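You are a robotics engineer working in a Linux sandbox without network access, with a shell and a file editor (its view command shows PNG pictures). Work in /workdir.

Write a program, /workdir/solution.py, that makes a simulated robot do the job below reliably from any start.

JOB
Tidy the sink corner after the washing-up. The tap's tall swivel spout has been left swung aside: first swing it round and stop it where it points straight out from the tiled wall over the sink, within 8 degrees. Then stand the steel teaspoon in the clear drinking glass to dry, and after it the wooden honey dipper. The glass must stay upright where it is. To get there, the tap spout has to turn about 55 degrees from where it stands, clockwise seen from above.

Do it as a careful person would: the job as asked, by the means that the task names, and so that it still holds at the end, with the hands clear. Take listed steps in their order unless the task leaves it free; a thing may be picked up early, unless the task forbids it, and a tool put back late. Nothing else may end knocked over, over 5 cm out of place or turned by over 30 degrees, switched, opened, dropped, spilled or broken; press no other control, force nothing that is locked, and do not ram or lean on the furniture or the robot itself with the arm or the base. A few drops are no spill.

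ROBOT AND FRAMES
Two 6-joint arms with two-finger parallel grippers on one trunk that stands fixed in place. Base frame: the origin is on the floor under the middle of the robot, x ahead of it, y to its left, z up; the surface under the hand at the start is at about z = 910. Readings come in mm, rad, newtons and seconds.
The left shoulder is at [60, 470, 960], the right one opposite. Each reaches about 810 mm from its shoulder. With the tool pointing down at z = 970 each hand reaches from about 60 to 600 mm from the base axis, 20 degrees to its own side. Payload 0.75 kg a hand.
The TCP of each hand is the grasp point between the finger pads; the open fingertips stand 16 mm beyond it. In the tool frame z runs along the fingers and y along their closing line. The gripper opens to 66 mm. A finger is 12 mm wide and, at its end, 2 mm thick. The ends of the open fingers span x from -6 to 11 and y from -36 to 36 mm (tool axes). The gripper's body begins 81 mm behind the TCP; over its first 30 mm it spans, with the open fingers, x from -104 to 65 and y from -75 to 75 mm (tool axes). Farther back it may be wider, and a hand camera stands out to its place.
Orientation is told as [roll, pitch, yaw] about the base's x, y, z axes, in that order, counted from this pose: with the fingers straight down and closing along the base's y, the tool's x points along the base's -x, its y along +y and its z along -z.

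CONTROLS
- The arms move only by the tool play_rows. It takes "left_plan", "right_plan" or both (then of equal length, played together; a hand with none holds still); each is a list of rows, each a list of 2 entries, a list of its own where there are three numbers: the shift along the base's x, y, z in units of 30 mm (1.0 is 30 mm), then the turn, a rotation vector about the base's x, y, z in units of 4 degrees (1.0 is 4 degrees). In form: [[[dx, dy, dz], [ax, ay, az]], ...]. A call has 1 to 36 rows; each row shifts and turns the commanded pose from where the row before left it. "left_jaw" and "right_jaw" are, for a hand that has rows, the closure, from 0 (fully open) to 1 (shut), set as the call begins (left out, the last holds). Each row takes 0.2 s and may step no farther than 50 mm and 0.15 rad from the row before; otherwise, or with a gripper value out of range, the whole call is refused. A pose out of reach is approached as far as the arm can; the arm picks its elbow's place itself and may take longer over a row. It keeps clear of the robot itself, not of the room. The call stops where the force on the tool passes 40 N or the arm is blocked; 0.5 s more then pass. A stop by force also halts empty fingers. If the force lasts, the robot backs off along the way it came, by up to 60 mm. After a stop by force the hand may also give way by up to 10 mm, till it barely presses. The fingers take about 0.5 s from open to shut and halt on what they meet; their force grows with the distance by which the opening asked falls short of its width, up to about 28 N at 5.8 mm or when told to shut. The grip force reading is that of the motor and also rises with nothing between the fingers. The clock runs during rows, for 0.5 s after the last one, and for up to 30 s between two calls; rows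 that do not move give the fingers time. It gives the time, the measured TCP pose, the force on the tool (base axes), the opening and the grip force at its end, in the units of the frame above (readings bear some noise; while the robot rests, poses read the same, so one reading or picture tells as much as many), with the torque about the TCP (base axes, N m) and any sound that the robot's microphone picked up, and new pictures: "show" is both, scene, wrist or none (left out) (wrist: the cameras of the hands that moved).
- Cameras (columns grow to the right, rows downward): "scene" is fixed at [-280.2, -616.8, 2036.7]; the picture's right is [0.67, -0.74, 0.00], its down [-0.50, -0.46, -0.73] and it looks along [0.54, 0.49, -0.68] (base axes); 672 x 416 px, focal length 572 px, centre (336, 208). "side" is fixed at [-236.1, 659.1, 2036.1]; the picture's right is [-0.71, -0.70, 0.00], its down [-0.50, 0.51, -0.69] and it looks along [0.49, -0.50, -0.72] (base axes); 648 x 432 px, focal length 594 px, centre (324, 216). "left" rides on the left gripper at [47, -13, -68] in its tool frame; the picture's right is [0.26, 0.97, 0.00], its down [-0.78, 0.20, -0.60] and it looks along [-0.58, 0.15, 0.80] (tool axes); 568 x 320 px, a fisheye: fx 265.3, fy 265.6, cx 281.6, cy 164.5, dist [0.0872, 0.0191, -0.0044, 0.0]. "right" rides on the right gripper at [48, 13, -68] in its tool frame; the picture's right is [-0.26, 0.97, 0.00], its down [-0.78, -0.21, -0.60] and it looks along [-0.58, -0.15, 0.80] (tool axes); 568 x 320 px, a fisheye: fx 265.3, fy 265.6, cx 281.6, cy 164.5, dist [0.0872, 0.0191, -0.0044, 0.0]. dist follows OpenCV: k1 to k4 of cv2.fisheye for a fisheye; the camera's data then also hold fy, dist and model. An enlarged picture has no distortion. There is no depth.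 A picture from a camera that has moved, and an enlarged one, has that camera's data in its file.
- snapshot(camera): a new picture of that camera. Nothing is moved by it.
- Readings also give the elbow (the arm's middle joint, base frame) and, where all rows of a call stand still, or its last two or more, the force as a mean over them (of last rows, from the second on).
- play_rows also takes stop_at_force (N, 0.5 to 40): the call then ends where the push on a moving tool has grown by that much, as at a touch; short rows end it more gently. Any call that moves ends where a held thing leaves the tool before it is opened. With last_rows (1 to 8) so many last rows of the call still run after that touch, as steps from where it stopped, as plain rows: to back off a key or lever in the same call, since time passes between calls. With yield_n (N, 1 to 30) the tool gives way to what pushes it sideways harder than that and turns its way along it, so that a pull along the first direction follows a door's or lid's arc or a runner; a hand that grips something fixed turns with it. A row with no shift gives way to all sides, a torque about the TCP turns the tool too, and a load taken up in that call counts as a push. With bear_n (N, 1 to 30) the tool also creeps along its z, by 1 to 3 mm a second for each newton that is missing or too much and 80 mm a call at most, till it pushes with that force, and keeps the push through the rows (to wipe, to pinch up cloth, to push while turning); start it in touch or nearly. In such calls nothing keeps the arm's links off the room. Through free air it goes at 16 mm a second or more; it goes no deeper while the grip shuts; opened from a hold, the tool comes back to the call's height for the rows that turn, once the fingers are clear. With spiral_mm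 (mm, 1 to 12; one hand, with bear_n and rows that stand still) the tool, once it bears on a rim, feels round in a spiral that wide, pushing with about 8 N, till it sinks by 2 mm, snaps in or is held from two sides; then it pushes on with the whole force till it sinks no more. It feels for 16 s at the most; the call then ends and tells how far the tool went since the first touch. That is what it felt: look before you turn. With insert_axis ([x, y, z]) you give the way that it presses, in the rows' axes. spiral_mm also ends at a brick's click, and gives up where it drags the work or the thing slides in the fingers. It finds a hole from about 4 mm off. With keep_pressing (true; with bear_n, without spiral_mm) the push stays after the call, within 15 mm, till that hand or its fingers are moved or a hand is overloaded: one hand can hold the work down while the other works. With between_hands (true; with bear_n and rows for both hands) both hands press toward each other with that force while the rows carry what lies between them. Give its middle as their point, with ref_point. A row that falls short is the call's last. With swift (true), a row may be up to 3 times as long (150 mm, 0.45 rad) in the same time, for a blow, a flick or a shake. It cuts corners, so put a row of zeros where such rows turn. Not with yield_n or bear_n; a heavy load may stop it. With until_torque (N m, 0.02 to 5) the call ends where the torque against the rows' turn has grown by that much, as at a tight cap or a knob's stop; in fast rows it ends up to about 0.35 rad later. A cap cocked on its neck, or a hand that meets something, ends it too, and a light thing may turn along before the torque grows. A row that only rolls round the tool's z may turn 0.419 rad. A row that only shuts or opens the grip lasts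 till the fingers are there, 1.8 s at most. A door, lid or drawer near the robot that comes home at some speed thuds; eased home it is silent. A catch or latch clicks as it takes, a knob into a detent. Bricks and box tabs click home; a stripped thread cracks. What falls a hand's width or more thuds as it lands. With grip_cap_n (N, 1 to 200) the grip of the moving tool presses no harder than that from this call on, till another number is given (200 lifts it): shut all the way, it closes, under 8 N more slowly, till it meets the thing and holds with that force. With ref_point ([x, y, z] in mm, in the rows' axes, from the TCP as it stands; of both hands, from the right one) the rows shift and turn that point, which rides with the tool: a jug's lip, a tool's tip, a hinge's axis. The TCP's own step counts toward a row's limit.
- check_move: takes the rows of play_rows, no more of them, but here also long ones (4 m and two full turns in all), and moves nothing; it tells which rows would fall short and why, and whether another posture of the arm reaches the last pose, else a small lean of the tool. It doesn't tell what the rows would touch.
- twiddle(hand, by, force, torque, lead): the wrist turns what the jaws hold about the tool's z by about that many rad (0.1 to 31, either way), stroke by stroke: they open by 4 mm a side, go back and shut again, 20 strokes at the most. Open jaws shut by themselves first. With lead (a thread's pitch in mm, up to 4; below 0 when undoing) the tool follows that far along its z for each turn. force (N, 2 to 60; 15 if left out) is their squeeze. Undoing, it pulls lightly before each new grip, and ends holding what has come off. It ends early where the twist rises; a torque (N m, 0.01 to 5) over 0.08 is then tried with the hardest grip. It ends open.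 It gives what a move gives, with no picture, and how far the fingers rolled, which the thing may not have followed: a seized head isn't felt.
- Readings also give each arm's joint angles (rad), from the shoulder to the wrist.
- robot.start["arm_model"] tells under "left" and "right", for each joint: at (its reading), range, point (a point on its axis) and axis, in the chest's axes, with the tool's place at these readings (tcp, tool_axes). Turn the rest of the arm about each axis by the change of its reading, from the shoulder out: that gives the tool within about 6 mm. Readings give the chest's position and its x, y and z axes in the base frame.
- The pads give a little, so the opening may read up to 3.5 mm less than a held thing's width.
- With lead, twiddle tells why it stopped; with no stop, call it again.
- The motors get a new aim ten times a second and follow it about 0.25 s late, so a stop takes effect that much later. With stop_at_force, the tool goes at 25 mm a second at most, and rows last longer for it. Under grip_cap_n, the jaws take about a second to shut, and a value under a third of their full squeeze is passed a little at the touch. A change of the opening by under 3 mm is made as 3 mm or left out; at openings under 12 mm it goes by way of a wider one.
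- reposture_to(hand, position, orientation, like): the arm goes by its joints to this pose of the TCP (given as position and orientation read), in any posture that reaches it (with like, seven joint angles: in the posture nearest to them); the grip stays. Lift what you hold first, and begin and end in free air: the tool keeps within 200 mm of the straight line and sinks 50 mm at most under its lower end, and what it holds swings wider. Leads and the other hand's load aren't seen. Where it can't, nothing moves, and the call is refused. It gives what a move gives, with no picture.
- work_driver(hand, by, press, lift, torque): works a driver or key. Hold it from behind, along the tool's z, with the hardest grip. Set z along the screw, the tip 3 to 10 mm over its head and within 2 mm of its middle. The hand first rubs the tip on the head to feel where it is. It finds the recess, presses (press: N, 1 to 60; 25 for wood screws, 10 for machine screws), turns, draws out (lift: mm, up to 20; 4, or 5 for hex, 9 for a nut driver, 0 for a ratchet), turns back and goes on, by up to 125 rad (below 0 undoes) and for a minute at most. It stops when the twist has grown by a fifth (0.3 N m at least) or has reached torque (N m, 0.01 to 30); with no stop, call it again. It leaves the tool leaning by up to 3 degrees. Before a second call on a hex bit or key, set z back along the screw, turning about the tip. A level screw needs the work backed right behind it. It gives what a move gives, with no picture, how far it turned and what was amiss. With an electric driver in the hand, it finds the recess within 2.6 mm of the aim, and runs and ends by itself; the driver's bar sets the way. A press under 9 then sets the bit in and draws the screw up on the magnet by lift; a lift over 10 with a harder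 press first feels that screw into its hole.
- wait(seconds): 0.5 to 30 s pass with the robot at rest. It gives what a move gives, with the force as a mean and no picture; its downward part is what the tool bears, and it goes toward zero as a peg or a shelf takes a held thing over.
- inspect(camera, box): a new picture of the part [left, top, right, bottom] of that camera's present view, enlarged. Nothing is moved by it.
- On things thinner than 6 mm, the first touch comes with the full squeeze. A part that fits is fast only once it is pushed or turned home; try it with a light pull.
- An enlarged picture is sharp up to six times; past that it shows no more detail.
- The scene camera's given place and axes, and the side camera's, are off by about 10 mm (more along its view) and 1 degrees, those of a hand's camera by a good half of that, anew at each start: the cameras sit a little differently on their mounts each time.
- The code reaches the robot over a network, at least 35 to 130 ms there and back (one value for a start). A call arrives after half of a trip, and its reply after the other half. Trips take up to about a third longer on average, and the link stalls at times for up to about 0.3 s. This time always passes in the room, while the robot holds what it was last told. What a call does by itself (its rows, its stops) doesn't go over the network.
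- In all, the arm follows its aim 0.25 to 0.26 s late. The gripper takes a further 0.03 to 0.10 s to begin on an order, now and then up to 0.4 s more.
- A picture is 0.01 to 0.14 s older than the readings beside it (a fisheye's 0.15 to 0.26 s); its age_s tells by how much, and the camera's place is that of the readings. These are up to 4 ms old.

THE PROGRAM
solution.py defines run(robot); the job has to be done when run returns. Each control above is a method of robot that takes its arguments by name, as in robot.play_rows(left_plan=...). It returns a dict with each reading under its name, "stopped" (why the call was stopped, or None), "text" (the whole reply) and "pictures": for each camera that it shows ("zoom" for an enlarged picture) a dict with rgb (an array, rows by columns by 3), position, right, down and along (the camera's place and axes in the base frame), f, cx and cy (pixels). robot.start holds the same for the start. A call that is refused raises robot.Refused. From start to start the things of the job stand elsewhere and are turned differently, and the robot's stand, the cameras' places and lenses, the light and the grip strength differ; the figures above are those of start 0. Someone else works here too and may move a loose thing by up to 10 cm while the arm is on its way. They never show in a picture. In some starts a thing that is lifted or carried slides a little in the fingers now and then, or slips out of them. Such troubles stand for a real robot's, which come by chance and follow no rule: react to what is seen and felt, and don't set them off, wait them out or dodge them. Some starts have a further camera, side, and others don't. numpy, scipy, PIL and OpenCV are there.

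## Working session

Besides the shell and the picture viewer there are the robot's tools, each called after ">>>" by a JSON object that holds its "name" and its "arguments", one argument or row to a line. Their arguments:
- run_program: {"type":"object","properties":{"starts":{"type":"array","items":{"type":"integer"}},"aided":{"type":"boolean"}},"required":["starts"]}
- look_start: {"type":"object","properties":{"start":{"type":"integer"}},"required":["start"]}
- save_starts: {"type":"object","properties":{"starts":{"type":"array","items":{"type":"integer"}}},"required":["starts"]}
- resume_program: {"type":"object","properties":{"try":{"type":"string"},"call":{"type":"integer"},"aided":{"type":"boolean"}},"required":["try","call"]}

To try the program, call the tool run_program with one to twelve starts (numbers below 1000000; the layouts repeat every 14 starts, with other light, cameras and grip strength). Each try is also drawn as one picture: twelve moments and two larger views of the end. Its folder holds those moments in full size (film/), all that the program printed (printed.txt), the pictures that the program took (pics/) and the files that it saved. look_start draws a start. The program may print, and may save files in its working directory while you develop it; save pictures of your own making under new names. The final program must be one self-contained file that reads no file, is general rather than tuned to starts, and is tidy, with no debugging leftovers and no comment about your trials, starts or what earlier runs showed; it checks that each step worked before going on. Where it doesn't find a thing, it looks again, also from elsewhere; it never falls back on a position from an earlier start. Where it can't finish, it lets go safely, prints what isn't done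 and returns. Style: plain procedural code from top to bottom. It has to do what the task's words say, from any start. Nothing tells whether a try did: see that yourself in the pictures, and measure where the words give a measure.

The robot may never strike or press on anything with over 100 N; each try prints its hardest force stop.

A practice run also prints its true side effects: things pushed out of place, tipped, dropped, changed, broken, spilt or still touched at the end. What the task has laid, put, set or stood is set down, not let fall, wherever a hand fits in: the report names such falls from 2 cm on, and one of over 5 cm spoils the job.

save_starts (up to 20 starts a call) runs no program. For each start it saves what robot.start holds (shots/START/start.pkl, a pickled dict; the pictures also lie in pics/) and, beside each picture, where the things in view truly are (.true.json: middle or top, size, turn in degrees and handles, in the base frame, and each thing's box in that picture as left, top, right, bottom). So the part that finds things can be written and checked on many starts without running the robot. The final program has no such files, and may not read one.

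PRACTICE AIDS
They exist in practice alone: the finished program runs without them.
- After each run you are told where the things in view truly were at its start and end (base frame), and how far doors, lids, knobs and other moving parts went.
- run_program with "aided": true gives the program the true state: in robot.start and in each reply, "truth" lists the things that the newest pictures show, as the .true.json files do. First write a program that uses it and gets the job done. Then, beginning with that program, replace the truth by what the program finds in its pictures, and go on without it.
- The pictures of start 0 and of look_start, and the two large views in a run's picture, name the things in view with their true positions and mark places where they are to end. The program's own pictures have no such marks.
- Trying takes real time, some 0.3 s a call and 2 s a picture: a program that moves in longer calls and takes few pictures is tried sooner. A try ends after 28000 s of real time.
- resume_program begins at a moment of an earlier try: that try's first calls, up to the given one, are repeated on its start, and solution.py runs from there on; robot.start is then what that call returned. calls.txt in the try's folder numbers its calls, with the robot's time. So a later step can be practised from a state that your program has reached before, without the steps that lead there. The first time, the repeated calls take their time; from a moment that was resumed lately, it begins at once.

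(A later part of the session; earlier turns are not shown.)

```bash
cd /workdir && cat src/c_vision.py
```

```text
def project(cam, p):
    d = (p - cam["position"]) @ np.array([cam["right"], cam["down"], cam["along"]]).T
    return d[..., :2] * (cam["f"] / np.maximum(d[..., 2:], 1.0)) + [cam["cx"], cam["cy"]]


def back_project(cam, uv, height):
    uv = (np.asarray(uv, float) - [cam["cx"], cam["cy"]]) / cam["f"]
    ray = uv @ np.array([cam["right"], cam["down"]]) + cam["along"]
    return cam["position"] + ray * (height - cam["position"][2]) / np.minimum(ray[..., 2:], -0.05)


def sample(image, uv):
    points = uv.reshape(-1, 2).astype(np.float32)
    rows = np.pad(points, ((0, -len(points) % 1024), (0, 0))).reshape(-1, 1024, 2)
    values = cv2.remap(image, rows, None, cv2.INTER_LINEAR, borderMode=cv2.BORDER_CONSTANT)
    return values.reshape(-1, image.shape[2])[:len(points)].reshape(*uv.shape[:-1], -1)


def edge_layers(colour):
    """The direction of edges (two layers) and their strength."""
    xx, yy, xy = 0, 0, 0
    for channel in cv2.split(colour):
        shade = np.log(channel + 0.1)
        gx, gy = cv2.Sobel(shade, -1, 1, 0), cv2.Sobel(shade, -1, 0, 1)
        xx, yy, xy = xx + gx * gx / 3, yy + gy * gy / 3, xy + gx * gy / 3
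    grey, power = colour.mean(2), xx + yy
    scale = power + 9 * np.median(power[grey >= np.median(grey)]) + 0.01
    return (xx - yy) / scale, 2 * xy / scale, power / scale


def colour_layers(colour, edges):
    """Where the picture shows wood, anything but the bare counter, and green."""
    red, green, blue = cv2.split(np.log(colour + 0.03))
    wood = np.clip((red - blue - 0.17) / 0.2, 0, 1) * np.clip((red - green - 0.06) / 0.08, 0, 1) * (colour[..., 0] > 0.15)
    tint = np.maximum(np.abs(red - green), np.maximum(np.abs(green - blue), np.abs(blue - red)))
    covered = np.clip(np.maximum(edges, np.maximum(tint - 0.15, 0.5 - colour.mean(2)) / 0.2), 0, 1)
    return wood, covered, np.clip((green - np.maximum(red, blue) - 0.05) / 0.06, 0, 1)


def develop(picture):
    """The picture's camera, its white-balanced colours and its six layers."""
    cam = {key: np.array(picture[key], float) for key in ("position", "right", "down", "along", "f", "cx", "cy")}
    colour = cv2.GaussianBlur(np.asarray(picture["rgb"], np.float32), (0, 0), 0.9)
    some = colour[::2, ::2].reshape(-1, 3)
    colour /= np.median(some[some.mean(1) >= np.percentile(some.mean(1), 65)], 0)
    layers = edge_layers(colour)
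    layers = cv2.merge([(FULL * layer).astype(np.int16) for layer in layers + colour_layers(colour, layers[2])])
    return dict(cam, colour=colour, layers={1: cv2.GaussianBlur(layers, (0, 0), 0.5 ** 0.5)})


def layers_at(cam, points, blur):
    """Picture places of the points and the layers there, blurred by about that many mm."""
    pixels = blur * cam["f"] / np.linalg.norm(points.reshape(-1, 3)[::7].mean(0) - cam["position"])
    level = max(1, int(round(2 * np.log2(max(pixels, 0.5)))) + 2)
    stride = 1 if level < 3 else 2 if level < 6 else 4
    if level not in cam["layers"]:
        cam["layers"][level] = cv2.GaussianBlur(cam["layers"][1], (0, 0), (2.0 ** (level - 2) - 0.5) ** 0.5)[::stride, ::stride].copy()
    uv = project(cam, points)
    return uv, sample(cam["layers"][level], uv / stride) / np.float32(FULL)


def support(cam, curves, blur):
    """For each point of the curves, how clearly an edge of the picture runs along them, from -1 to 1."""
    uv, layers = layers_at(cam, curves, blur)
    t = unit(np.gradient(uv, axis=-2))
    return layers[..., 0] * (t[..., 1] ** 2 - t[..., 0] ** 2) - 2 * layers[..., 1] * t[..., 0] * t[..., 1]


def outline(cam, spine, radius, across=None, thickness=None):
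    """The two sides of a round or flattened rod as the camera sees them."""
    side = unit(np.cross(np.gradient(spine, axis=-2), spine - cam["position"]))
    if across is not None:
        share = (side * across[:, None]).sum(-1) ** 2
        radius = np.sqrt(share * radius ** 2 + (1 - share) * thickness ** 2)
    side = side * np.asarray(radius)[..., None]
    return np.stack([spine + side, spine - side], -3)


def search(score, seeds, steps, blur, keep=6):
    """The best row of parameters and its score: the best seeds are refined on ever sharper layers."""
    values = np.concatenate([score(seeds[k:k + 1500], blur) for k in range(0, len(seeds), 1500)])
    rows = []
    while len(rows) < keep and np.isfinite(values.max()):
        rows.append(seeds[np.argmax(values)])
        values[(np.abs(seeds - rows[-1]) <= 2.5 * np.array(steps)).all(1)] = -np.inf
    rows = np.array(rows)
    moves = lattice(*[(0, -step, step) if step else [0] for step in steps])
    for size in (0.7, 0.7, 0.5, 0.35, 0.35, 0.25, 0.18, 0.12):
        near = rows[:, None] + size * moves
        values = score(near.reshape(-1, len(steps)), size * blur).reshape(len(rows), -1)
        rows = near[np.arange(len(rows)), values.argmax(1)]
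    best = values.max(1).argmax()
    return rows[best], values[best].max()


def lattice(*axes):
    return np.stack(np.meshgrid(*axes, indexing="ij"), -1).reshape(-1, len(axes)).astype(float)


def span(middle, reach, step):
    return middle + step * np.arange(-(reach // step), reach // step + 1)


def height(name, s):
    return np.interp(s, *SHAPES[name][:, :2].T)


def thing_spine(name, origin, along, normal):
    """Centre line of a thing whose handle ends over the origin, on a plane with that normal."""
    shape = SHAPES[name]
    return origin[:, None] + shape[:, :1] * along[:, None] + shape[:, 1:2] * normal[:, None]


def lying_spine(thing):
    along = flat(np.array([thing["heading"]]))
    return thing_spine(thing["name"], thing["point"] - STUB[thing["name"]] * along, along, UP[None])[0]


def thing_match(cam, name, origin, along, normal, blur):
    """How well the handle and the head of the thing show at rows of poses."""
    shape = SHAPES[name]
    spine, across = thing_spine(name, origin, along, normal), unit(np.cross(normal, along))
    edges = support(cam, outline(cam, spine, shape[:, 2], across, shape[:, 3]), blur).mean(1)
    inside = layers_at(cam, spine, blur)[1]
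    match = 0.5 * edges + 0.5 * inside[..., 3] if name == DIPPER else edges - inside[..., 3]
    head = shape[:, 0] > NECK
    if name == SPOON:
        crosswise = inside[:, head, 2] - support(cam, spine[:, head], blur)
        match[:, head] = 0.6 * match[:, head] + 0.6 * np.minimum(crosswise, 0.7)
    return match[:, ~head].mean(1), match[:, head].mean(1)


def find_lying(cam, name, xs, ys, headings, close=False):
    """The thing lying on the counter with its grip point among the xs and ys; close up, only its handle counts."""
    def score(rows, blur):
        ahead = flat(rows[:, 2])
        along, across = ahead * rows[:, 3:], np.cross(UP, ahead)
        origin = np.c_[rows[:, :2], np.full(len(rows), COUNTER)] - STUB[name] * along
        handle, head = thing_match(cam, name, origin, along, np.broadcast_to(UP, along.shape), blur)
        halo, cap = [origin[:, None] + m[:, :1] * along[:, None] + m[:, 1:2] * across[:, None] + m[:, 2:] * UP for m in (HALO, CAP)]
        clutter = layers_at(cam, halo, blur)[1][..., layer].mean(1)
        both = handle if close else 0.5 * np.minimum(handle, head) + 0.25 * (handle + head)
        return 0.85 * both + 0.15 * support(cam, cap, blur).mean(1) - 0.5 * clutter - (rows[:, 3] - 1) ** 2

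    def promise(heading):
        ahead = flat(heading)
        marks = (PROBES[:, :1] - STUB[name]) * ahead + PROBES[:, 1:2] * np.cross(UP, ahead) + PROBES[:, 2:] * UP
        seen = layers_at(cam, places[:, None] + marks, step / 2)[1][..., layer]
        return seen[:, :2].min(1) + seen[:, 2] * (not close) - seen[:, 3:].mean(1)

    step, layer, places = xs[1] - xs[0], 3 if name == DIPPER else 4, lattice(xs, ys, [COUNTER])
    likely = np.argsort(-np.concatenate([promise(heading) for heading in headings]))[:18000]
    seeds = np.c_[places[likely % len(places), :2], headings[likely // len(places)], np.ones(len(likely))]
    (x, y, heading, _), sure = search(score, seeds, [step, step, headings[1] - headings[0], 0.06], step / 2)
    return {"name": name, "point": np.array([x, y, COUNTER]), "heading": heading, "sure": sure}


def glass_match(cam, rim, axis, blur):
    """How well the glass shows with the middle of its rim and its axis at these rows."""
    toward = unit(np.cross(axis, np.cross(cam["position"] - rim, axis)))
    side = np.cross(axis, toward)
    angle = np.linspace(0, 2 * np.pi, 32, endpoint=False)[:, None]
    ring = np.cos(angle) * toward[:, None] + np.sin(angle) * side[:, None]
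    depth = np.linspace(12, 80, 5)
    walls = outline(cam, rim[:, None] - depth[:, None] * axis[:, None], GLASS_RADIUS - GLASS_TAPER * depth)
    return (0.7 * support(cam, rim[:, None] + GLASS_RADIUS * ring, blur).mean(1)
            + 0.3 * support(cam, walls, blur).mean((1, 2)))


def find_glass(cam, xs, ys):
    """The foot of the upright glass among the xs and ys, and how sure that is."""
    def score(rows, blur):
        rim = np.c_[rows, np.full(len(rows), COUNTER + GLASS_HEIGHT)]
        inside = rim[:, None] + np.array([(0, 0, -88), (0, 0, -60), (0, 0, -30), (0, 0, 0)])
        return glass_match(cam, rim, np.broadcast_to(UP, rim.shape), blur) - 0.3 * layers_at(cam, inside, 5)[1][..., 5].mean(1)

    step = xs[1] - xs[0]
    row, sure = search(score, lattice(xs, ys), [step, step], step / 2)
    return np.r_[row, COUNTER], sure


def aligned(cam, glass, reach):
    """The camera, shifted and turned so that it sees the glass where that is believed to stand, and how sure that is."""
    rim = glass + GLASS_HEIGHT * UP
    sight = unit(rim - cam["position"])
    side = unit(np.cross(UP, sight))
    frame = np.array([side, np.cross(sight, side), sight])
    far = np.linalg.norm(rim - cam["position"]) > 800

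    def score(rows, blur):
        axis = unit(UP + np.c_[rows[:, 3:], np.zeros(len(rows))])
        doubt = (rows[:, 2] / 200) ** 2 + (rows[:, 3:] ** 2).sum(1) * (20 if far else 1)
        return glass_match(cam, rim + rows[:, :3] @ frame, axis, blur) - doubt

    seeds = lattice(span(0, reach, 4), span(0, reach, 4), [0] if far else span(0, 40, 20), [0], [0])
    row, sure = search(score, seeds, [4, 4, 12, 0.05, 0.05], 3, keep=4)
    seen, upright = rim + row[:3] @ frame, turn(np.cross(unit(UP + np.r_[row[3:], 0]), UP))
    moved = {key: upright @ cam[key] for key in ("right", "down", "along")}
    return dict(cam, position=rim + upright @ (cam["position"] - seen), **moved), seen - rim, sure


def find_facing(cam):
    """The heading toward the wall, from the straight edges of the counter and the sink."""
    offsets, lengths = np.meshgrid(span(0, 330, 3), span(0, 300, 25), indexing="ij")

    def score(rows, blur):
        total = 0
        for heading in (rows[:, 0], rows[:, 0] + np.pi / 2):
            lines = (np.array([520, 50, COUNTER]) + lengths[..., None] * flat(heading)[:, None, None]
                     + offsets[..., None] * flat(heading + np.pi / 2)[:, None, None])
            total = total + (np.maximum(support(cam, lines, blur).mean(2), 0) ** 3).sum(1)
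        return total

    return search(score, lattice(span(0, 0.5, 0.015)), [0.015], 3, keep=2)[0][0]


def tap_match(cam, foot, swing, blur):
    """How well the part of the spout that is in the picture shows, at rows of feet and headings."""
    curves = outline(cam, tap_spine(foot, swing), TAP_TUBE)
    uv = project(cam, curves)
    in_view = ((uv > 0) & (uv < cam["colour"].shape[1::-1])).all(-1).sum((1, 2))
    return support(cam, curves, blur).sum((1, 2)) / np.maximum(0.7 * in_view + 0.3 * curves[0, ..., 0].size, 30)


def find_tap(cam, xs, ys, swing):
    """The spout's foot among the xs and ys as this camera places it, its heading near the given one, and how sure that is."""
    def score(rows, blur):
        doubt = ((rows[:, 2] - COUNTER) / 200) ** 2 + ((rows[:, 3] - swing) / 0.5) ** 2
        return tap_match(cam, rows[:, :3], rows[:, 3], blur) - doubt

    x, y = search(score, lattice(xs, ys, [COUNTER], span(swing, 0.2, 0.1)), [6, 6, 0, 0.06], 3)[0][:2]
    row, sure = search(score, lattice(span(x, 20, 4), span(y, 20, 4), span(COUNTER, 28, 4), [swing]), [3, 3, 3, 0.04], 2.5, keep=3)
    return row[:3], row[3], sure


def find_swing(cam, foot, swing, reach):
    """The heading of the spout on that foot, within reach of the given one, and how sure that is."""
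    def score(rows, blur):
        doubt = (rows[:, 1] / 100) ** 2 + 0.1 * np.minimum((rows[:, 0] / 0.4) ** 2, 1)
        return tap_match(cam, foot + rows[:, 1:] * UP, swing + rows[:, 0], blur) - doubt

    row, sure = search(score, lattice(np.arange(-0.24, reach, 0.03), span(0, 16, 4)), [0.03, 3], 2, keep=3)
    return swing + row[0], sure


def find_mouth(cams, mouth, swing, reach):
    """The point at which to grip the spout, from pictures of a hand near it, and how sure that is."""
    def score(rows, blur):
        heading = swing + rows[:, 3]
        foot = mouth + rows[:, :3] - 2 * TAP_BEND * flat(heading) - TAP_GRIP * UP
        lip = foot + 2 * TAP_BEND * flat(heading) + TAP_MOUTH * UP
        total = -(rows[:, 3] / 0.7) ** 2 - (rows[:, :3] ** 2).sum(1) / (6 * reach) ** 2
        for cam in cams:
            end = lip[:, None] + np.array([-6, 0, 6])[:, None] * unit(np.cross(UP, lip - cam["position"]))[:, None]
            total = total + (tap_match(cam, foot, heading, blur) + 0.1 * support(cam, end, blur + 1).mean(1)) / len(cams)
        return total

    step = reach / 9
    row, sure = search(score, lattice(*[span(0, reach, step)] * 3, [0]), [step, step, step, 0.04], step / 2)
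    return mouth + row[:3], sure


def finger_edges(depth, width=7.0):
    """The four edges of the fingers in the tool's frame, at these distances from their ends."""
    return np.array([np.c_[x * (FINGER_HALF + 0.29 * depth), y * (width / 2 + 2 + 0.16 * depth), FINGER_END - depth]
                     for x in (-1, 1) for y in (-1, 1)])


def find_held(cams, load, p, R, width, reach):
    """How far the tool truly is from p, the load as it truly sits in it, and how sure each camera is."""
    name, closing = load["name"], np.array([0, 1.0, 0])
    fingers = finger_edges(np.linspace(2, 42, 6), width) @ R.T
    square = unit(np.cross(load["along"], closing))

    def placed(rows):
        spin = turn(rows[:, 4:5] * closing + rows[:, 5:6] * square)
        return spin @ load["along"], spin @ (square if width > ON_EDGE else np.cross(square, load["along"])) * rows[:, 6:]

    def matches(rows, blur):
        along, normal = placed(rows)
        origin = p + rows[:, :3] + (load["grip"] - rows[:, 3:4] * along - height(name, rows[:, 3:4]) * normal) @ R.T
        values = []
        for cam in cams:
            handle, head = thing_match(cam, name, origin, along @ R.T, normal @ R.T, blur)
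            edges = support(cam, (p + rows[:, :3])[:, None, None] + fingers, blur).mean(2).reshape(-1, 2, 2).max(2).mean(1)
            values.append(0.3 * handle + 0.45 * head + 0.25 * edges)
        return np.array(values)

    def score(rows, blur):
        leeway = [5 * reach + 20, 5 * reach + 20, 3 * reach + 20, 90, 1.5, 0.6 if width > ON_EDGE else 1.2, 12]
        return matches(rows, blur).sum(0) - (((rows - [0, 0, 0, load["stub"], 0, 0, side]) / leeway) ** 2).sum(1)

    step, side = 6 if reach > 20 else 3, np.sign(square @ load["normal"])
    sides = [1, -1] if name == SPOON else [side]
    seeds = lattice(span(0, reach, step), span(0, reach, step), span(0, 0.7 * reach, step), [load["stub"]], span(0, 0.37, 0.12), [0], sides)
    row = search(score, seeds, [step, step, step, step, 0.08, 0.04, 0], 0.6 * step, keep=4)[0]
    along, normal = placed(row[None])
    return row[:3], dict(load, along=along[0], normal=normal[0], stub=row[3]), matches(row[None], 0.5)[:, 0]


def find_stood(cams, earlier, name, glass):
    """The centre line of the thing in the glass, from the foot of that, and how much better it shows than in earlier pictures."""
    def placed(rows):
        tip = np.c_[rows[:, :2], np.full(len(rows), GLASS_FLOOR + 2)]
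        along = unit(tip - GLASS_HEIGHT * UP - rows[:, 3:4] * flat(rows[:, 2]))
        normal = (turn(rows[:, 4:] * along) @ unit(np.cross(along, flat(rows[:, 2] + np.pi / 2)))[..., None])[..., 0]
        return glass + tip - LENGTH * along - height(name, LENGTH) * normal, along, normal

    def matches(rows, blur):
        place, values = placed(rows), []
        for cam in cams:
            before = np.mean(thing_match(earlier[cam["name"]], name, *place, blur), 0) if cam["name"] in earlier else 0.15
            values.append(np.mean(thing_match(cam, name, *place, blur), 0) - np.maximum(before, 0))
        return np.array(values)

    def score(rows, blur):
        outside = np.maximum(np.hypot(rows[:, 0], rows[:, 1]) - 33, 0) + np.maximum(rows[:, 3] - 37, 0)
        return matches(rows, blur).sum(0) - outside / 20

    seeds = lattice(span(0, 30, 6), span(0, 30, 6), span(0, np.pi, 0.15), [22, 33], [0, np.pi / 2, np.pi, -np.pi / 2])
    row = search(score, seeds, [6, 6, 0.15, 4, 0.5], 3, keep=4)[0][None]
    return thing_spine(name, *placed(row))[0] - glass, matches(row, 0.5)[:, 0]


def find_bystanders(cam):
    """Upright cylinders (x, y, radius, top) round the tall soap bottle and the low sponge, known by their green."""
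    green = (cam["layers"][1][..., 5] > FULL / 2).astype(np.uint8)
    count, labels = cv2.connectedComponents(cv2.morphologyEx(green, cv2.MORPH_OPEN, np.ones((5, 5))))
    posts = []
    for k in range(1, count):
        rows, columns = np.nonzero(labels == k)
        colour = np.median(cam["colour"][rows, columns], 0) + 0.03
        tall = colour.mean() > 1.6 * np.log(colour[1] / colour[0])
        points = back_project(cam, np.c_[columns, rows], COUNTER + (55 if tall else 30))
        if len(rows) * (np.linalg.norm(points[0] - cam["position"]) / cam["f"]) ** 2 < 500:
            continue
        if tall:
            posts.append((*points.mean(0)[:2], 58, COUNTER + 170))
        else:
            posts += [(x, y, 18, COUNTER + 35) for x, y in 35 * np.unique(np.round(points[:, :2] / 35), axis=0)]
    return posts


def find_bare(cam, thing):
    """A test of points for whether they lie well inside the stretch of bare counter on which the thing lies."""
    xs, ys = span(thing["point"][0], 400, 4), span(thing["point"][1], 400, 4)
    places = lattice(xs, ys, [COUNTER])
    uv, layers = layers_at(cam, places, 3)
    bright = sample(cam["colour"], uv).mean(1)
    spine = lying_spine(thing)
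    gap = np.linalg.norm(places[:, None, :2] - spine[:, :2], axis=-1).min(1)
    bare = (layers[:, 4] < 0.3) & (bright > 0.7 * np.median(bright[(gap > 25) & (gap < 45)]))
    labels = cv2.connectedComponents(bare.reshape(len(xs), -1).astype(np.uint8), connectivity=4)[1].ravel()
    around = np.bincount(labels[bare & (gap < 45)], minlength=1).argmax()
    free = ((labels == around) & bare) | (gap < 28)
    depth = 4 * cv2.distanceTransform(free.reshape(len(xs), -1).astype(np.uint8), cv2.DIST_L2, 3)
    return lambda points: sample(depth.T[..., None].copy(), (points[..., :2] - [xs[0], ys[0]]) / 4)[..., 0]
```

```bash
cd /workdir && cat src/d_views.py src/e_plan.py src/f_move.py
```

```text
def call(name, **args):
    reply = getattr(S["robot"], name)(**args)
    if "left_position" in reply:
        S["last"] = reply
    return reply


def lens(cam):
    return np.array([[cam["f"], 0, cam["cx"]], [0, cam["f"], cam["cy"]], [0, 0, 1]]) @ [cam["right"], cam["down"], cam["along"]]


def fixed_view(camera, low, high, zoom):
    """What a fixed camera shows of a box in the room, pieced together from enlarged pictures; None if it shows nothing."""
    whole = S["robot"].start["pictures"][camera]
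    size = np.array(whole["rgb"].shape[1::-1])
    view = dict(whole, position=whole["position"] + S["drift"][camera], rgb=None)
    uv = project(view, lattice(*zip(low, high)))
    first, last = np.clip([uv.min(0), uv.max(0)], 0, size).astype(int)
    if (last - first).min() < 12:
        return None
    view.update(f=zoom * whole["f"], cx=zoom * (whole["cx"] - first[0]), cy=zoom * (whole["cy"] - first[1]))
    counts = np.ceil((last - first) * zoom / size - 0.2).astype(int)
    tile = (last - first) / np.maximum(counts, 1)
    corners = first + tile * lattice(*map(range, counts)) if counts.max() > 1 else []
    for a, b in [(first, last)] + [(corner, corner + tile + 1) for corner in corners]:
        part = call("inspect", camera=camera, box=[int(v) for v in (*a, *np.minimum(b, size))])["pictures"]["zoom"]
        piece = cv2.warpPerspective(part["rgb"].astype(np.float32), lens(view) @ np.linalg.inv(lens(part)),
                                    [int(v) for v in zoom * (last - first - 1)], flags=cv2.INTER_NEAREST, borderValue=[255] * 3)
        good = piece.max(2) < 250
        if view["rgb"] is None:
            view["rgb"] = piece
        elif good.any():
            view["rgb"][good] = piece[good] * np.median((view["rgb"][good] + 1) / (piece[good] + 1), 0)
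    return dict(develop(view), name=camera)


def fixed_views(low, high, zoom):
    views = [fixed_view(camera, low, high, zoom) for camera in S["drift"]]
    return [view for view in views if view is not None]


def hand_view(hand):
    """An undistorted picture of the middle of the hand camera's view."""
    rows, columns = S["robot"].start["pictures"][hand]["rgb"].shape[:2]
    box = [(columns - rows) // 2, 0, (columns + rows) // 2, rows]
    return dict(develop(call("inspect", camera=hand, box=box)["pictures"]["zoom"]), name=hand)


def make_load(name, stub, tilt, side):
    """How a thing sits in the tool's frame when pinched at stub from its end, with the fingers tilted toward its head."""
    c, s = np.cos(tilt), np.sin(tilt)
    normal = np.array([side * s, 0, -c])
    return {"name": name, "stub": stub, "tilt": tilt, "along": np.array([side * c, 0, s]), "normal": normal,
            "grip": [0, 0, FINGER_END] + (height(name, stub) - FINGER_HALF * abs(s)) * normal}


def load_points(load, s):
    """Points of the held thing's centre line, at the distances s from the end of its handle."""
    s = np.array(s, float)[..., None]
    rise = height(load["name"], s) - height(load["name"], load["stub"])
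    return load["grip"] + (s - load["stub"]) * load["along"] + rise * load["normal"]


def arm_balls(hand, q, width, load=None):
    """Spheres that cover the arm, the hand and its load; the first eight are the fingers."""
    p, R, elbow, wrist = forward(hand, q)
    y = width / 2
    balls = [(0, s * (y + dy), z, r) for s in (-1, 1) for dy, z, r in ((1, 10, 7), (3, -8, 12), (6, -28, 19), (9, -50, 27))]
    balls += [(0, s * dy, z, r) for s in (-1, 1) for dy, z, r in ((y + 12, -76, 22), (55, -96, 27), (28, -102, 30))]
    balls += [(0, 0, z, 36) for z in (-115, -145, -175, -200)]
    balls += [(52, 13 if hand == "right" else -13, -76, 17), (-82, 0, -110, 33), (-45, 0, -130, 20)]
    if load is not None:
        balls += [(*load_points(load, s), r) for s, r in ((5, 5), (65, 6), (90, 7), (110, 14), (128, 14))]
    balls = np.array(balls, float)
    shoulder = S["arm"][hand]["point"][1]
    links = [wrist + t * (elbow - wrist) for t in np.linspace(0.15, 1, 6)] + [elbow + t * (shoulder - elbow) for t in (0.25, 0.5)]
    centres = np.concatenate([p[:, None] + balls[:, :3] @ R.transpose(0, 2, 1), np.stack(links, 1)], 1)
    return centres, np.r_[balls[:, 3], np.full(len(links), 38.0)]


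def clearance(hand, q, width, load=None, near=(), skip=()):
    """Least gap in mm between the arm and the room, for rows of joint angles; the fingers may come near some things."""
    centres, radii = arm_balls(hand, q, width, load)
    gaps = {"counter": centres[..., 2] - COUNTER, "wall": S["wall"] - centres @ flat(S["facing"])}
    for name, posts in S["posts"].items():
        gaps[name] = np.full(centres.shape[:2], np.inf)
        for x, y, radius, top in posts:
            side, above = np.hypot(centres[..., 0] - x, centres[..., 1] - y) - radius, centres[..., 2] - top
            gap = np.hypot(np.maximum(side, 0), np.maximum(above, 0)) + np.minimum(np.maximum(side, above), 0)
            gaps[name] = np.minimum(gaps[name], gap)
    if "arm" not in skip:
        others, sizes = arm_balls(OTHER[hand], joints(OTHER[hand]), 66)
        gaps["arm"] = ball_gaps(centres, others[0], sizes + 10)
    if S["tap"] is not None:
        spout = tap_spine(*S["tap"])[::2]
        gaps["tap"] = ball_gaps(centres, spout, np.full(len(spout), TAP_TUBE + 15))
    fingers = 30 * (np.arange(len(radii)) < 8)
    return np.min([(gap - radii + fingers * (name in near)).min(1) for name, gap in gaps.items() if name not in skip], 0)


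def ball_gaps(points, centres, radii):
    return (cdist(points.reshape(-1, 3), centres.reshape(-1, 3)) - radii).min(1).reshape(points.shape[:-1])


def shortfall(value, good, least):
    return np.where(value < least, np.inf, 2 * np.clip((good - value) / (good - least), 0, 1) ** 2)


def posture(hand, p, R):
    """Joint angles for rows of poses and a cost that is infinite where the arm has no room to correct."""
    q, spare = inverse(hand, p, R)
    limits = S["arm"][hand]["range"]
    room = np.minimum(q - limits[:, 0], limits[:, 1] - q).min(1)
    cost = shortfall(spare, 60, 22) + shortfall(room, 0.4, 0.1) + shortfall(q[:, 4], 0.55, 0.22)
    return q, cost + 0.15 * q[:, 3] ** 2


def add_clearance(cost, hand, q, width, good, least, **args):
    fine = np.isfinite(cost)
    if fine.any():
        cost[fine] += 1.5 * shortfall(clearance(hand, q[fine], width, **args), good, least)
    return cost


def within_reach(hand, p, R):
    """The points p, drawn level toward the shoulder where the arm would be stretched."""
    p = np.array(p, float, ndmin=2)
    inward = unit((S["arm"][hand]["point"][1] - p) * LEVEL)
    return p + inward * np.clip(1.1 * (32 - inverse(hand, p, R)[1]), 0, 45)[:, None]


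def frame(a, b):
    b = unit(b - a * (a * b).sum(-1, keepdims=True))
    return np.stack([a, b, np.cross(a, b)], -1)


def lying_poses(load, points, headings, roll=0.0):
    """TCP and tool axes that go with the load when it lies on the counter at rows of points and headings."""
    along = flat(headings)
    R = frame(along, np.cos(roll) * UP + np.sin(roll) * np.cross(UP, along)) @ frame(load["along"], load["normal"]).T
    grip = points + (load["stub"] - STUB[load["name"]]) * along + height(load["name"], load["stub"]) * UP
    return grip - R @ load["grip"], R


def lying_costs(hand, load, points, headings, roll=0.0):
    p, R = lying_poses(load, points, headings, roll)
    q, cost = posture(hand, p, R)
    above, cost_above = posture(hand, within_reach(hand, p + LIFT * UP, R), R)
    cost += np.where(np.isfinite(cost_above) & (np.abs(above - q).max(1) < 1), 0, np.inf)
    return q, add_clearance(cost, hand, q, PICK_WIDTH, 28, 9, near=("counter",), skip=(load["name"], "arm"))


def best_spots(load, R, avoid=None):
    """For rows of tool axes: the spot on the glass's floor for the load's tip, and the room that is left round the load."""
    marks = np.array([(LENGTH - 22, SHAPES[load["name"]][:, 2].max()), (75, 4), (50, 4)])
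    spots = lattice(span(0, 18, 2), span(0, 18, 2), [0])
    spots = spots if avoid is None else spots[spots @ avoid <= 0]
    from_tip = load_points(load, marks[:, 0]) - load_points(load, LENGTH)
    from_above = (spots[:, None, None] + from_tip @ R.transpose(0, 2, 1)) * LEVEL
    room = GLASS_RADIUS - 8 - np.linalg.norm(from_above, axis=-1)
    if S["stood"] is not None:
        room = np.minimum(room, 3 + ball_gaps(from_above, S["stood"] * LEVEL, SHAPES[SPOON][:, 2]))
    room = (room - marks[:, 1]).min(2)
    return spots[room.argmax(0)], room.max(0)


def placing(load, R, spots):
    """For rows of tool axes: the TCP with the tip down at the spot, and how much higher the rim makes the fingers stay."""
    low = spots + (GLASS_FLOOR + 2) * UP - R @ load_points(load, LENGTH)
    edges = low[:, None] + finger_edges(np.linspace(0, 75, 11)).reshape(-1, 3) @ R.transpose(0, 2, 1)
    over_glass = np.hypot(edges[..., 0], edges[..., 1]) < GLASS_RADIUS + 8
    short = np.maximum(GLASS_HEIGHT + 7 - np.where(over_glass, edges[..., 2], np.inf).min(1), 0)
    return S["glass"] + low + short[:, None] * UP, short


def plan_stand(hand, load, near=None):
    """The cheapest pose in which the hand has the load down in the glass, if need be near the given joint angles."""
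    out = S["glass"] - S["arm"][hand]["point"][1]
    off, lean = np.radians(lattice(span(0, 80, 8), span(6, 16, 4))).T
    ahead = flat(np.arctan2(out[1], out[0]) + off)
    hanging = -np.cos(lean)[:, None] * UP - np.sin(lean)[:, None] * ahead
    R = frame(hanging, ahead) @ frame(unit(load_points(load, LENGTH) - load["grip"]), np.eye(3)[2]).T
    spots, room = best_spots(load, R)
    low, short = placing(load, R, spots)
    q, cost = posture(hand, low, R)
    q_over, cost_over = posture(hand, low + OVER * UP, R)
    cost = np.maximum(cost, cost_over) + np.where(np.abs(q_over - q).max(1) < 1.2, 0, np.inf)
    cost += ((lean - LEAN[load["name"]]) / 0.3) ** 2 + 0.3 * off ** 2 + shortfall(-short, 0, -12) + shortfall(room, 6, -8)
    if near is not None:
        cost += np.abs(q_over - near).sum(1)
    cost = add_clearance(cost, hand, q, PICK_WIDTH, 24, 8, near=("glass", "stood"), skip=("arm", load["name"]))
    k = np.argmin(cost)
    return {"cost": cost[k], "R": R[k], "low": low[k], "hanging": hanging[k], "q": q[k], "q_over": q_over[k]}


def standing_grips(name):
    """Every hand and load from which the thing can be stood in the glass, with the plan for that."""
    loads = [make_load(name, STUB[name], tilt, side) for tilt in np.radians(span(15, 25, 5)) for side in (-1, 1)]
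    grips = [(hand, load, plan_stand(hand, load)) for hand in OTHER for load in loads]
    return [grip for grip in grips if np.isfinite(grip[2]["cost"])]


def direct_costs(grips, points, headings):
    """For each grip and each lying pose, the cost of taking the thing there and standing it in the glass."""
    costs = [np.full(len(points), np.inf)]
    for hand, load, stand in grips:
        q, cost = lying_costs(hand, load, points, headings)
        costs.insert(-1, cost + stand["cost"] + ((load["tilt"] - 0.2) / 0.45) ** 2 + 0.1 * np.abs(stand["q_over"] - q).sum(1))
    return np.array(costs)


def plan_pick(thing):
    """Hand and load with which to take the thing; where no grip leads to the glass, also a handier place to lay it first."""
    name, here = thing["name"], (thing["point"][None], np.array([thing["heading"]]))
    grips = standing_grips(name)
    costs = direct_costs(grips, *here)[:, 0]
    best = {"cost": costs.min(), "roll": 0.0, "lay": None}
    if np.isfinite(best["cost"]):
        best["hand"], best["load"] = grips[costs.argmin()][:2]
    if best["cost"] < HANDY:
        return best

    places = lattice(span(thing["point"][0], 240, 30), span(thing["point"][1], 240, 30), [COUNTER], span(0, 3, np.pi / 8))
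    points, headings = places[:, :3], places[:, 3]
    line = points[:, None] + (np.linspace(0, LENGTH, 6) - STUB[name])[:, None] * flat(headings)[:, None]
    room = np.minimum(find_bare(thing["cam"], thing)(line), np.linalg.norm(line - S["glass"], axis=-1) - GLASS_RADIUS - 10).min(1)
    points, headings, room = points[room > 22], headings[room > 22], room[room > 22]
    if len(points):
        onward = (direct_costs(grips, points, headings).min(0) + shortfall(room, 50, 22) + HANDY / 2
                  + np.linalg.norm(points - thing["point"], axis=1) / 200 + 0.3 * np.abs(wrap(headings - thing["heading"])))
        few = np.argsort(onward)[:150]
        for hand in OTHER:
            for stub, tilt, side, roll in lattice([STUB[name], 72, 86], span(0, 0.9, 0.175), [-1, 1], span(0, 0.6, 0.2)):
                load = make_load(name, stub, tilt, side)
                q, cost = lying_costs(hand, load, *here, roll)
                cost = cost[0] + (tilt / 0.6) ** 2 + (roll / 0.22) ** 2 + 0.5 * (stub != 72)
                if cost + onward.min() < best["cost"]:
                    q_lay, total = lying_costs(hand, load, points[few], headings[few])
                    total += cost + onward[few] + 0.1 * np.abs(q_lay - q).sum(1)
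                    if total.min() < best["cost"]:
                        k = few[total.argmin()]
                        best = {"cost": total.min(), "hand": hand, "load": load, "roll": roll, "lay": (points[k], headings[k])}
    if not np.isfinite(best["cost"]):
        raise Trouble("no hand can take the " + name)
    return best


def view_poses(hand, target, dips, distances):
    """Poses from which the hand camera sees the target between the open fingers, with their sights, joints and costs."""
    out = target - S["arm"][hand]["point"][1]
    off, dip, roll, distance = lattice(span(0, 1.0, 0.167), np.radians(dips), span(0, 2, 1), distances).T
    heading = np.arctan2(out[1], out[0]) + off
    sight = np.cos(dip)[:, None] * flat(heading) - np.sin(dip)[:, None] * UP
    R = turn(roll[:, None] * sight) @ frame(sight, -flat(heading)) @ frame(BETWEEN_FINGERS, np.array([1.0, 0, 0])).T
    p = target - distance[:, None] * sight - R @ HAND_CAMERA
    q, cost = posture(hand, p, R)
    cost += (distance - distances[0]) / 120 + ((dip - dip.mean()) / 0.25) ** 2 + 0.15 * roll ** 2
    return p, R, sight, q, add_clearance(cost, hand, q, 66, 55, 28)


def plan_watch(hand, stand, sights):
    """A pose from which the free hand sees the glass past the busy arm, from a side that is not among the sights."""
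    rim = S["glass"] + GLASS_HEIGHT * UP
    p, R, sight, q, cost = view_poses(hand, rim + 35 * UP, (26, 36, 46), np.arange(270.0, 460, 45))
    theirs, their_sizes = arm_balls(OTHER[hand], np.array([joints(OTHER[hand]), stand["q"]]), 40)
    mine, my_sizes = arm_balls(hand, q, 66)
    cost += shortfall((ball_gaps(mine, theirs, np.tile(their_sizes, 2)) - my_sizes).min(1), 85, 45)
    line = rim + 35 * UP - np.linspace(20, 270, 9)[:, None] * sight[:, None]
    cost += 3 * np.clip(1 - ball_gaps(line, theirs[:, 8:], np.tile(their_sizes[8:], 2)).min(1) / 45, 0, 2)
    cost += 2 * np.abs(sight @ stand["R"][:, 2] + 0.3)
    for other in sights:
        cost += 4 * np.clip((sight @ other - 0.6) / 0.3, 0, 2)
    for camera in S["drift"]:
        line = np.linspace(rim + 35 * UP, S["robot"].start["pictures"][camera]["position"], 30)[3:]
        cost += np.clip(1 - (ball_gaps(mine, line, 0) - my_sizes).min(1) / 60, 0, 1.5)
    k = np.argmin(cost)
    if not np.isfinite(cost[k]):
        raise Trouble("no place from which to watch the glass")
    return p[k], R[k]


def holds(hand):
    return 0.8 < S["last"][hand + "_width"] < 16


def play(hand, p, R, **args):
    """Play the steps between the given poses; returns why the arm stopped, if it did."""
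    shifts = np.diff(p, axis=0) / 30
    turns = Rot.from_matrix(R[1:] @ R[:-1].transpose(0, 2, 1)).as_rotvec() / np.radians(4)
    held = holds(hand)
    stopped = call("play_rows", **{hand + "_plan": [[a.tolist(), b.tolist()] for a, b in zip(shifts, turns)]}, **args)["stopped"]
    if held and not holds(hand):
        raise Trouble("the %s hand lost what it held" % hand)
    return stopped


def eased(n):
    t = np.linspace(0, 1, n + 1)
    return 0.5 * t + 0.25 * (1 - np.cos(np.pi * t))


def shift(hand, by, spin=np.zeros(3), step=15.0):
    t = eased(int(np.clip(np.ceil(max(np.linalg.norm(by) / step, np.linalg.norm(spin) / 0.07)), 1, 36)))[:, None]
    return play(hand, t * by, turn(t * spin))


def slide(hand, p, R, within=3.0, tries=3, step=15.0):
    """Go straight to a pose, and make up for what the soft joints leave over."""
    stops = 0
    for _ in range(tries):
        here, axes = pose(hand)
        spin = Rot.from_matrix(R @ axes.T).as_rotvec()
        if np.linalg.norm(p - here) < within and np.linalg.norm(spin) < 0.035:
            break
        stopped = shift(hand, p - here, spin, step)
        stops += bool(stopped)
        if stops > 1:
            raise Trouble("the %s arm was stopped: %s" % (hand, stopped))


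def jaws(hand, width, rows=3, cap=200):
    order = {hand + "_plan": [[[0, 0, 0], [0, 0, 0]]] * rows, hand + "_jaw": float(1 - width / 66), "grip_cap_n": cap}
    for _ in range(2):
        if not call("play_rows", **order)["stopped"]:
            break


def route(hand, goal, load):
    """Joint angles to pass on the way to the goal, as directly as the room allows."""
    ends = np.array([joints(hand), goal])
    room = dict(width=S["last"][hand + "_width"], load=load, skip=(load["name"],) if load else ())
    end_gaps = clearance(hand, ends, **room)
    p, R = forward(hand, ends)[:2]
    inward = unit((S["arm"][hand]["point"][1] - p) * LEVEL)
    vias = [[None], [None]]
    for k in (0, 1):
        for up, back in ((50, 20), (100, 50), (0, 80), (150, 110), (60, 170), (200, 200)):
            q, cost = posture(hand, within_reach(hand, p[k] + up * UP + back * inward[k], R[k]), R[k])
            if np.isfinite(cost[0]) and np.abs(q[0] - ends[k]).max() < 1.3:
                vias[k].append(q[0])
    ways = [np.array([q for q in (ends[0], a, b, goal) if q is not None]) for a in vias[0] for b in vias[1]]
    ways.sort(key=lambda way: np.abs(np.diff(way[:, :3], axis=0)).sum() + 0.1 * len(way))
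    margins = []
    for way in ways:
        q = np.concatenate([np.linspace(a, b, 25) for a, b in zip(way, way[1:])])
        need = np.minimum((end_gaps - 2 + 0.15 * cdist(forward(hand, q)[0], p)).min(1), 32)
        margins.append((clearance(hand, q, **room) - need).min())
        if margins[-1] >= 0:
            return way
    if max(margins) < -15:
        raise Trouble("no clear way for the %s arm" % hand)
    return ways[np.argmax(margins)]


def travel(hand, p, R, load=None):
    """Go to a pose by the joints, clear of the room."""
    goal, stops = inverse(hand, p, R)[0][0], 0
    for _ in range(5):
        way = route(hand, goal, load)
        q = way[:1]
        for a, b in zip(way, way[1:]):
            tcp, axes = forward(hand, np.linspace(a, b, 21))[:2]
            longest = np.linalg.norm(np.diff(tcp, axis=0), axis=1).max() / (22 if load else 34)
            widest = Rot.from_matrix(axes[1:] @ axes[:-1].transpose(0, 2, 1)).magnitude().max() / 0.1
            n = int(np.ceil(max(20 * longest, 20 * widest, np.abs(b - a).max() / 0.14, 1)))
            q = np.r_[q, a + eased(n)[1:, None] * (b - a)]
        stopped = play(hand, *forward(hand, q[:37])[:2])
        stops += bool(stopped)
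        if stops > 1:
            raise Trouble("the %s arm was stopped: %s" % (hand, stopped))
        if np.linalg.norm(pose(hand)[0] - p) < 40 and np.abs(joints(hand) - goal).max() < 0.4:
            return slide(hand, p, R, within=6, tries=1)
    raise Trouble("the %s arm did not get where it was sent" % hand)


def rise(hand, by):
    p, R = pose(hand)
    slide(hand, within_reach(hand, p + by * UP, R)[0], R, within=10, tries=2, step=12)


def sink(hand, goal, step):
    """Go down to the goal in short steps, keeping to the line over it; returns whether the hand was held up on the way."""
    heights = [pose(hand)[0][2]]
    while heights[-1] > goal[2] + 1.5:
        stopped = shift(hand, np.clip((goal - pose(hand)[0]) * [0.6, 0.6, 1], [-2, -2, -step], 2))
        heights.append(pose(hand)[0][2])
        under_way = len(heights) > 3 and (heights[0] - heights[-1] > 4 or len(heights) > 9)
        if stopped or under_way and heights[-3] - heights[-1] < 0.4 * step:
            return True
    return False


def touch_down(hand, p):
    """Rest the fingertips lightly on the counter, which they are expected to meet with the TCP at p."""
    if not sink(hand, p - 25 * UP, 3) or pose(hand)[0][2] > p[2] + 16:
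        raise Trouble("the fingers did not find the counter")
    shift(hand, 4 * UP)


def park(back=0.0):
    """Take both hands to where they began, or that much nearer to the robot; the lower one goes first."""
    for hand in sorted(OTHER, key=lambda hand: pose(hand)[0][2]):
        p, R = S["home"][hand]
        p = p - [back, 0, 0]
        if np.linalg.norm(pose(hand)[0] - p) > 25:
            travel(hand, p, R)
        if S["last"][hand + "_width"] < 60:
            jaws(hand, 66)
```

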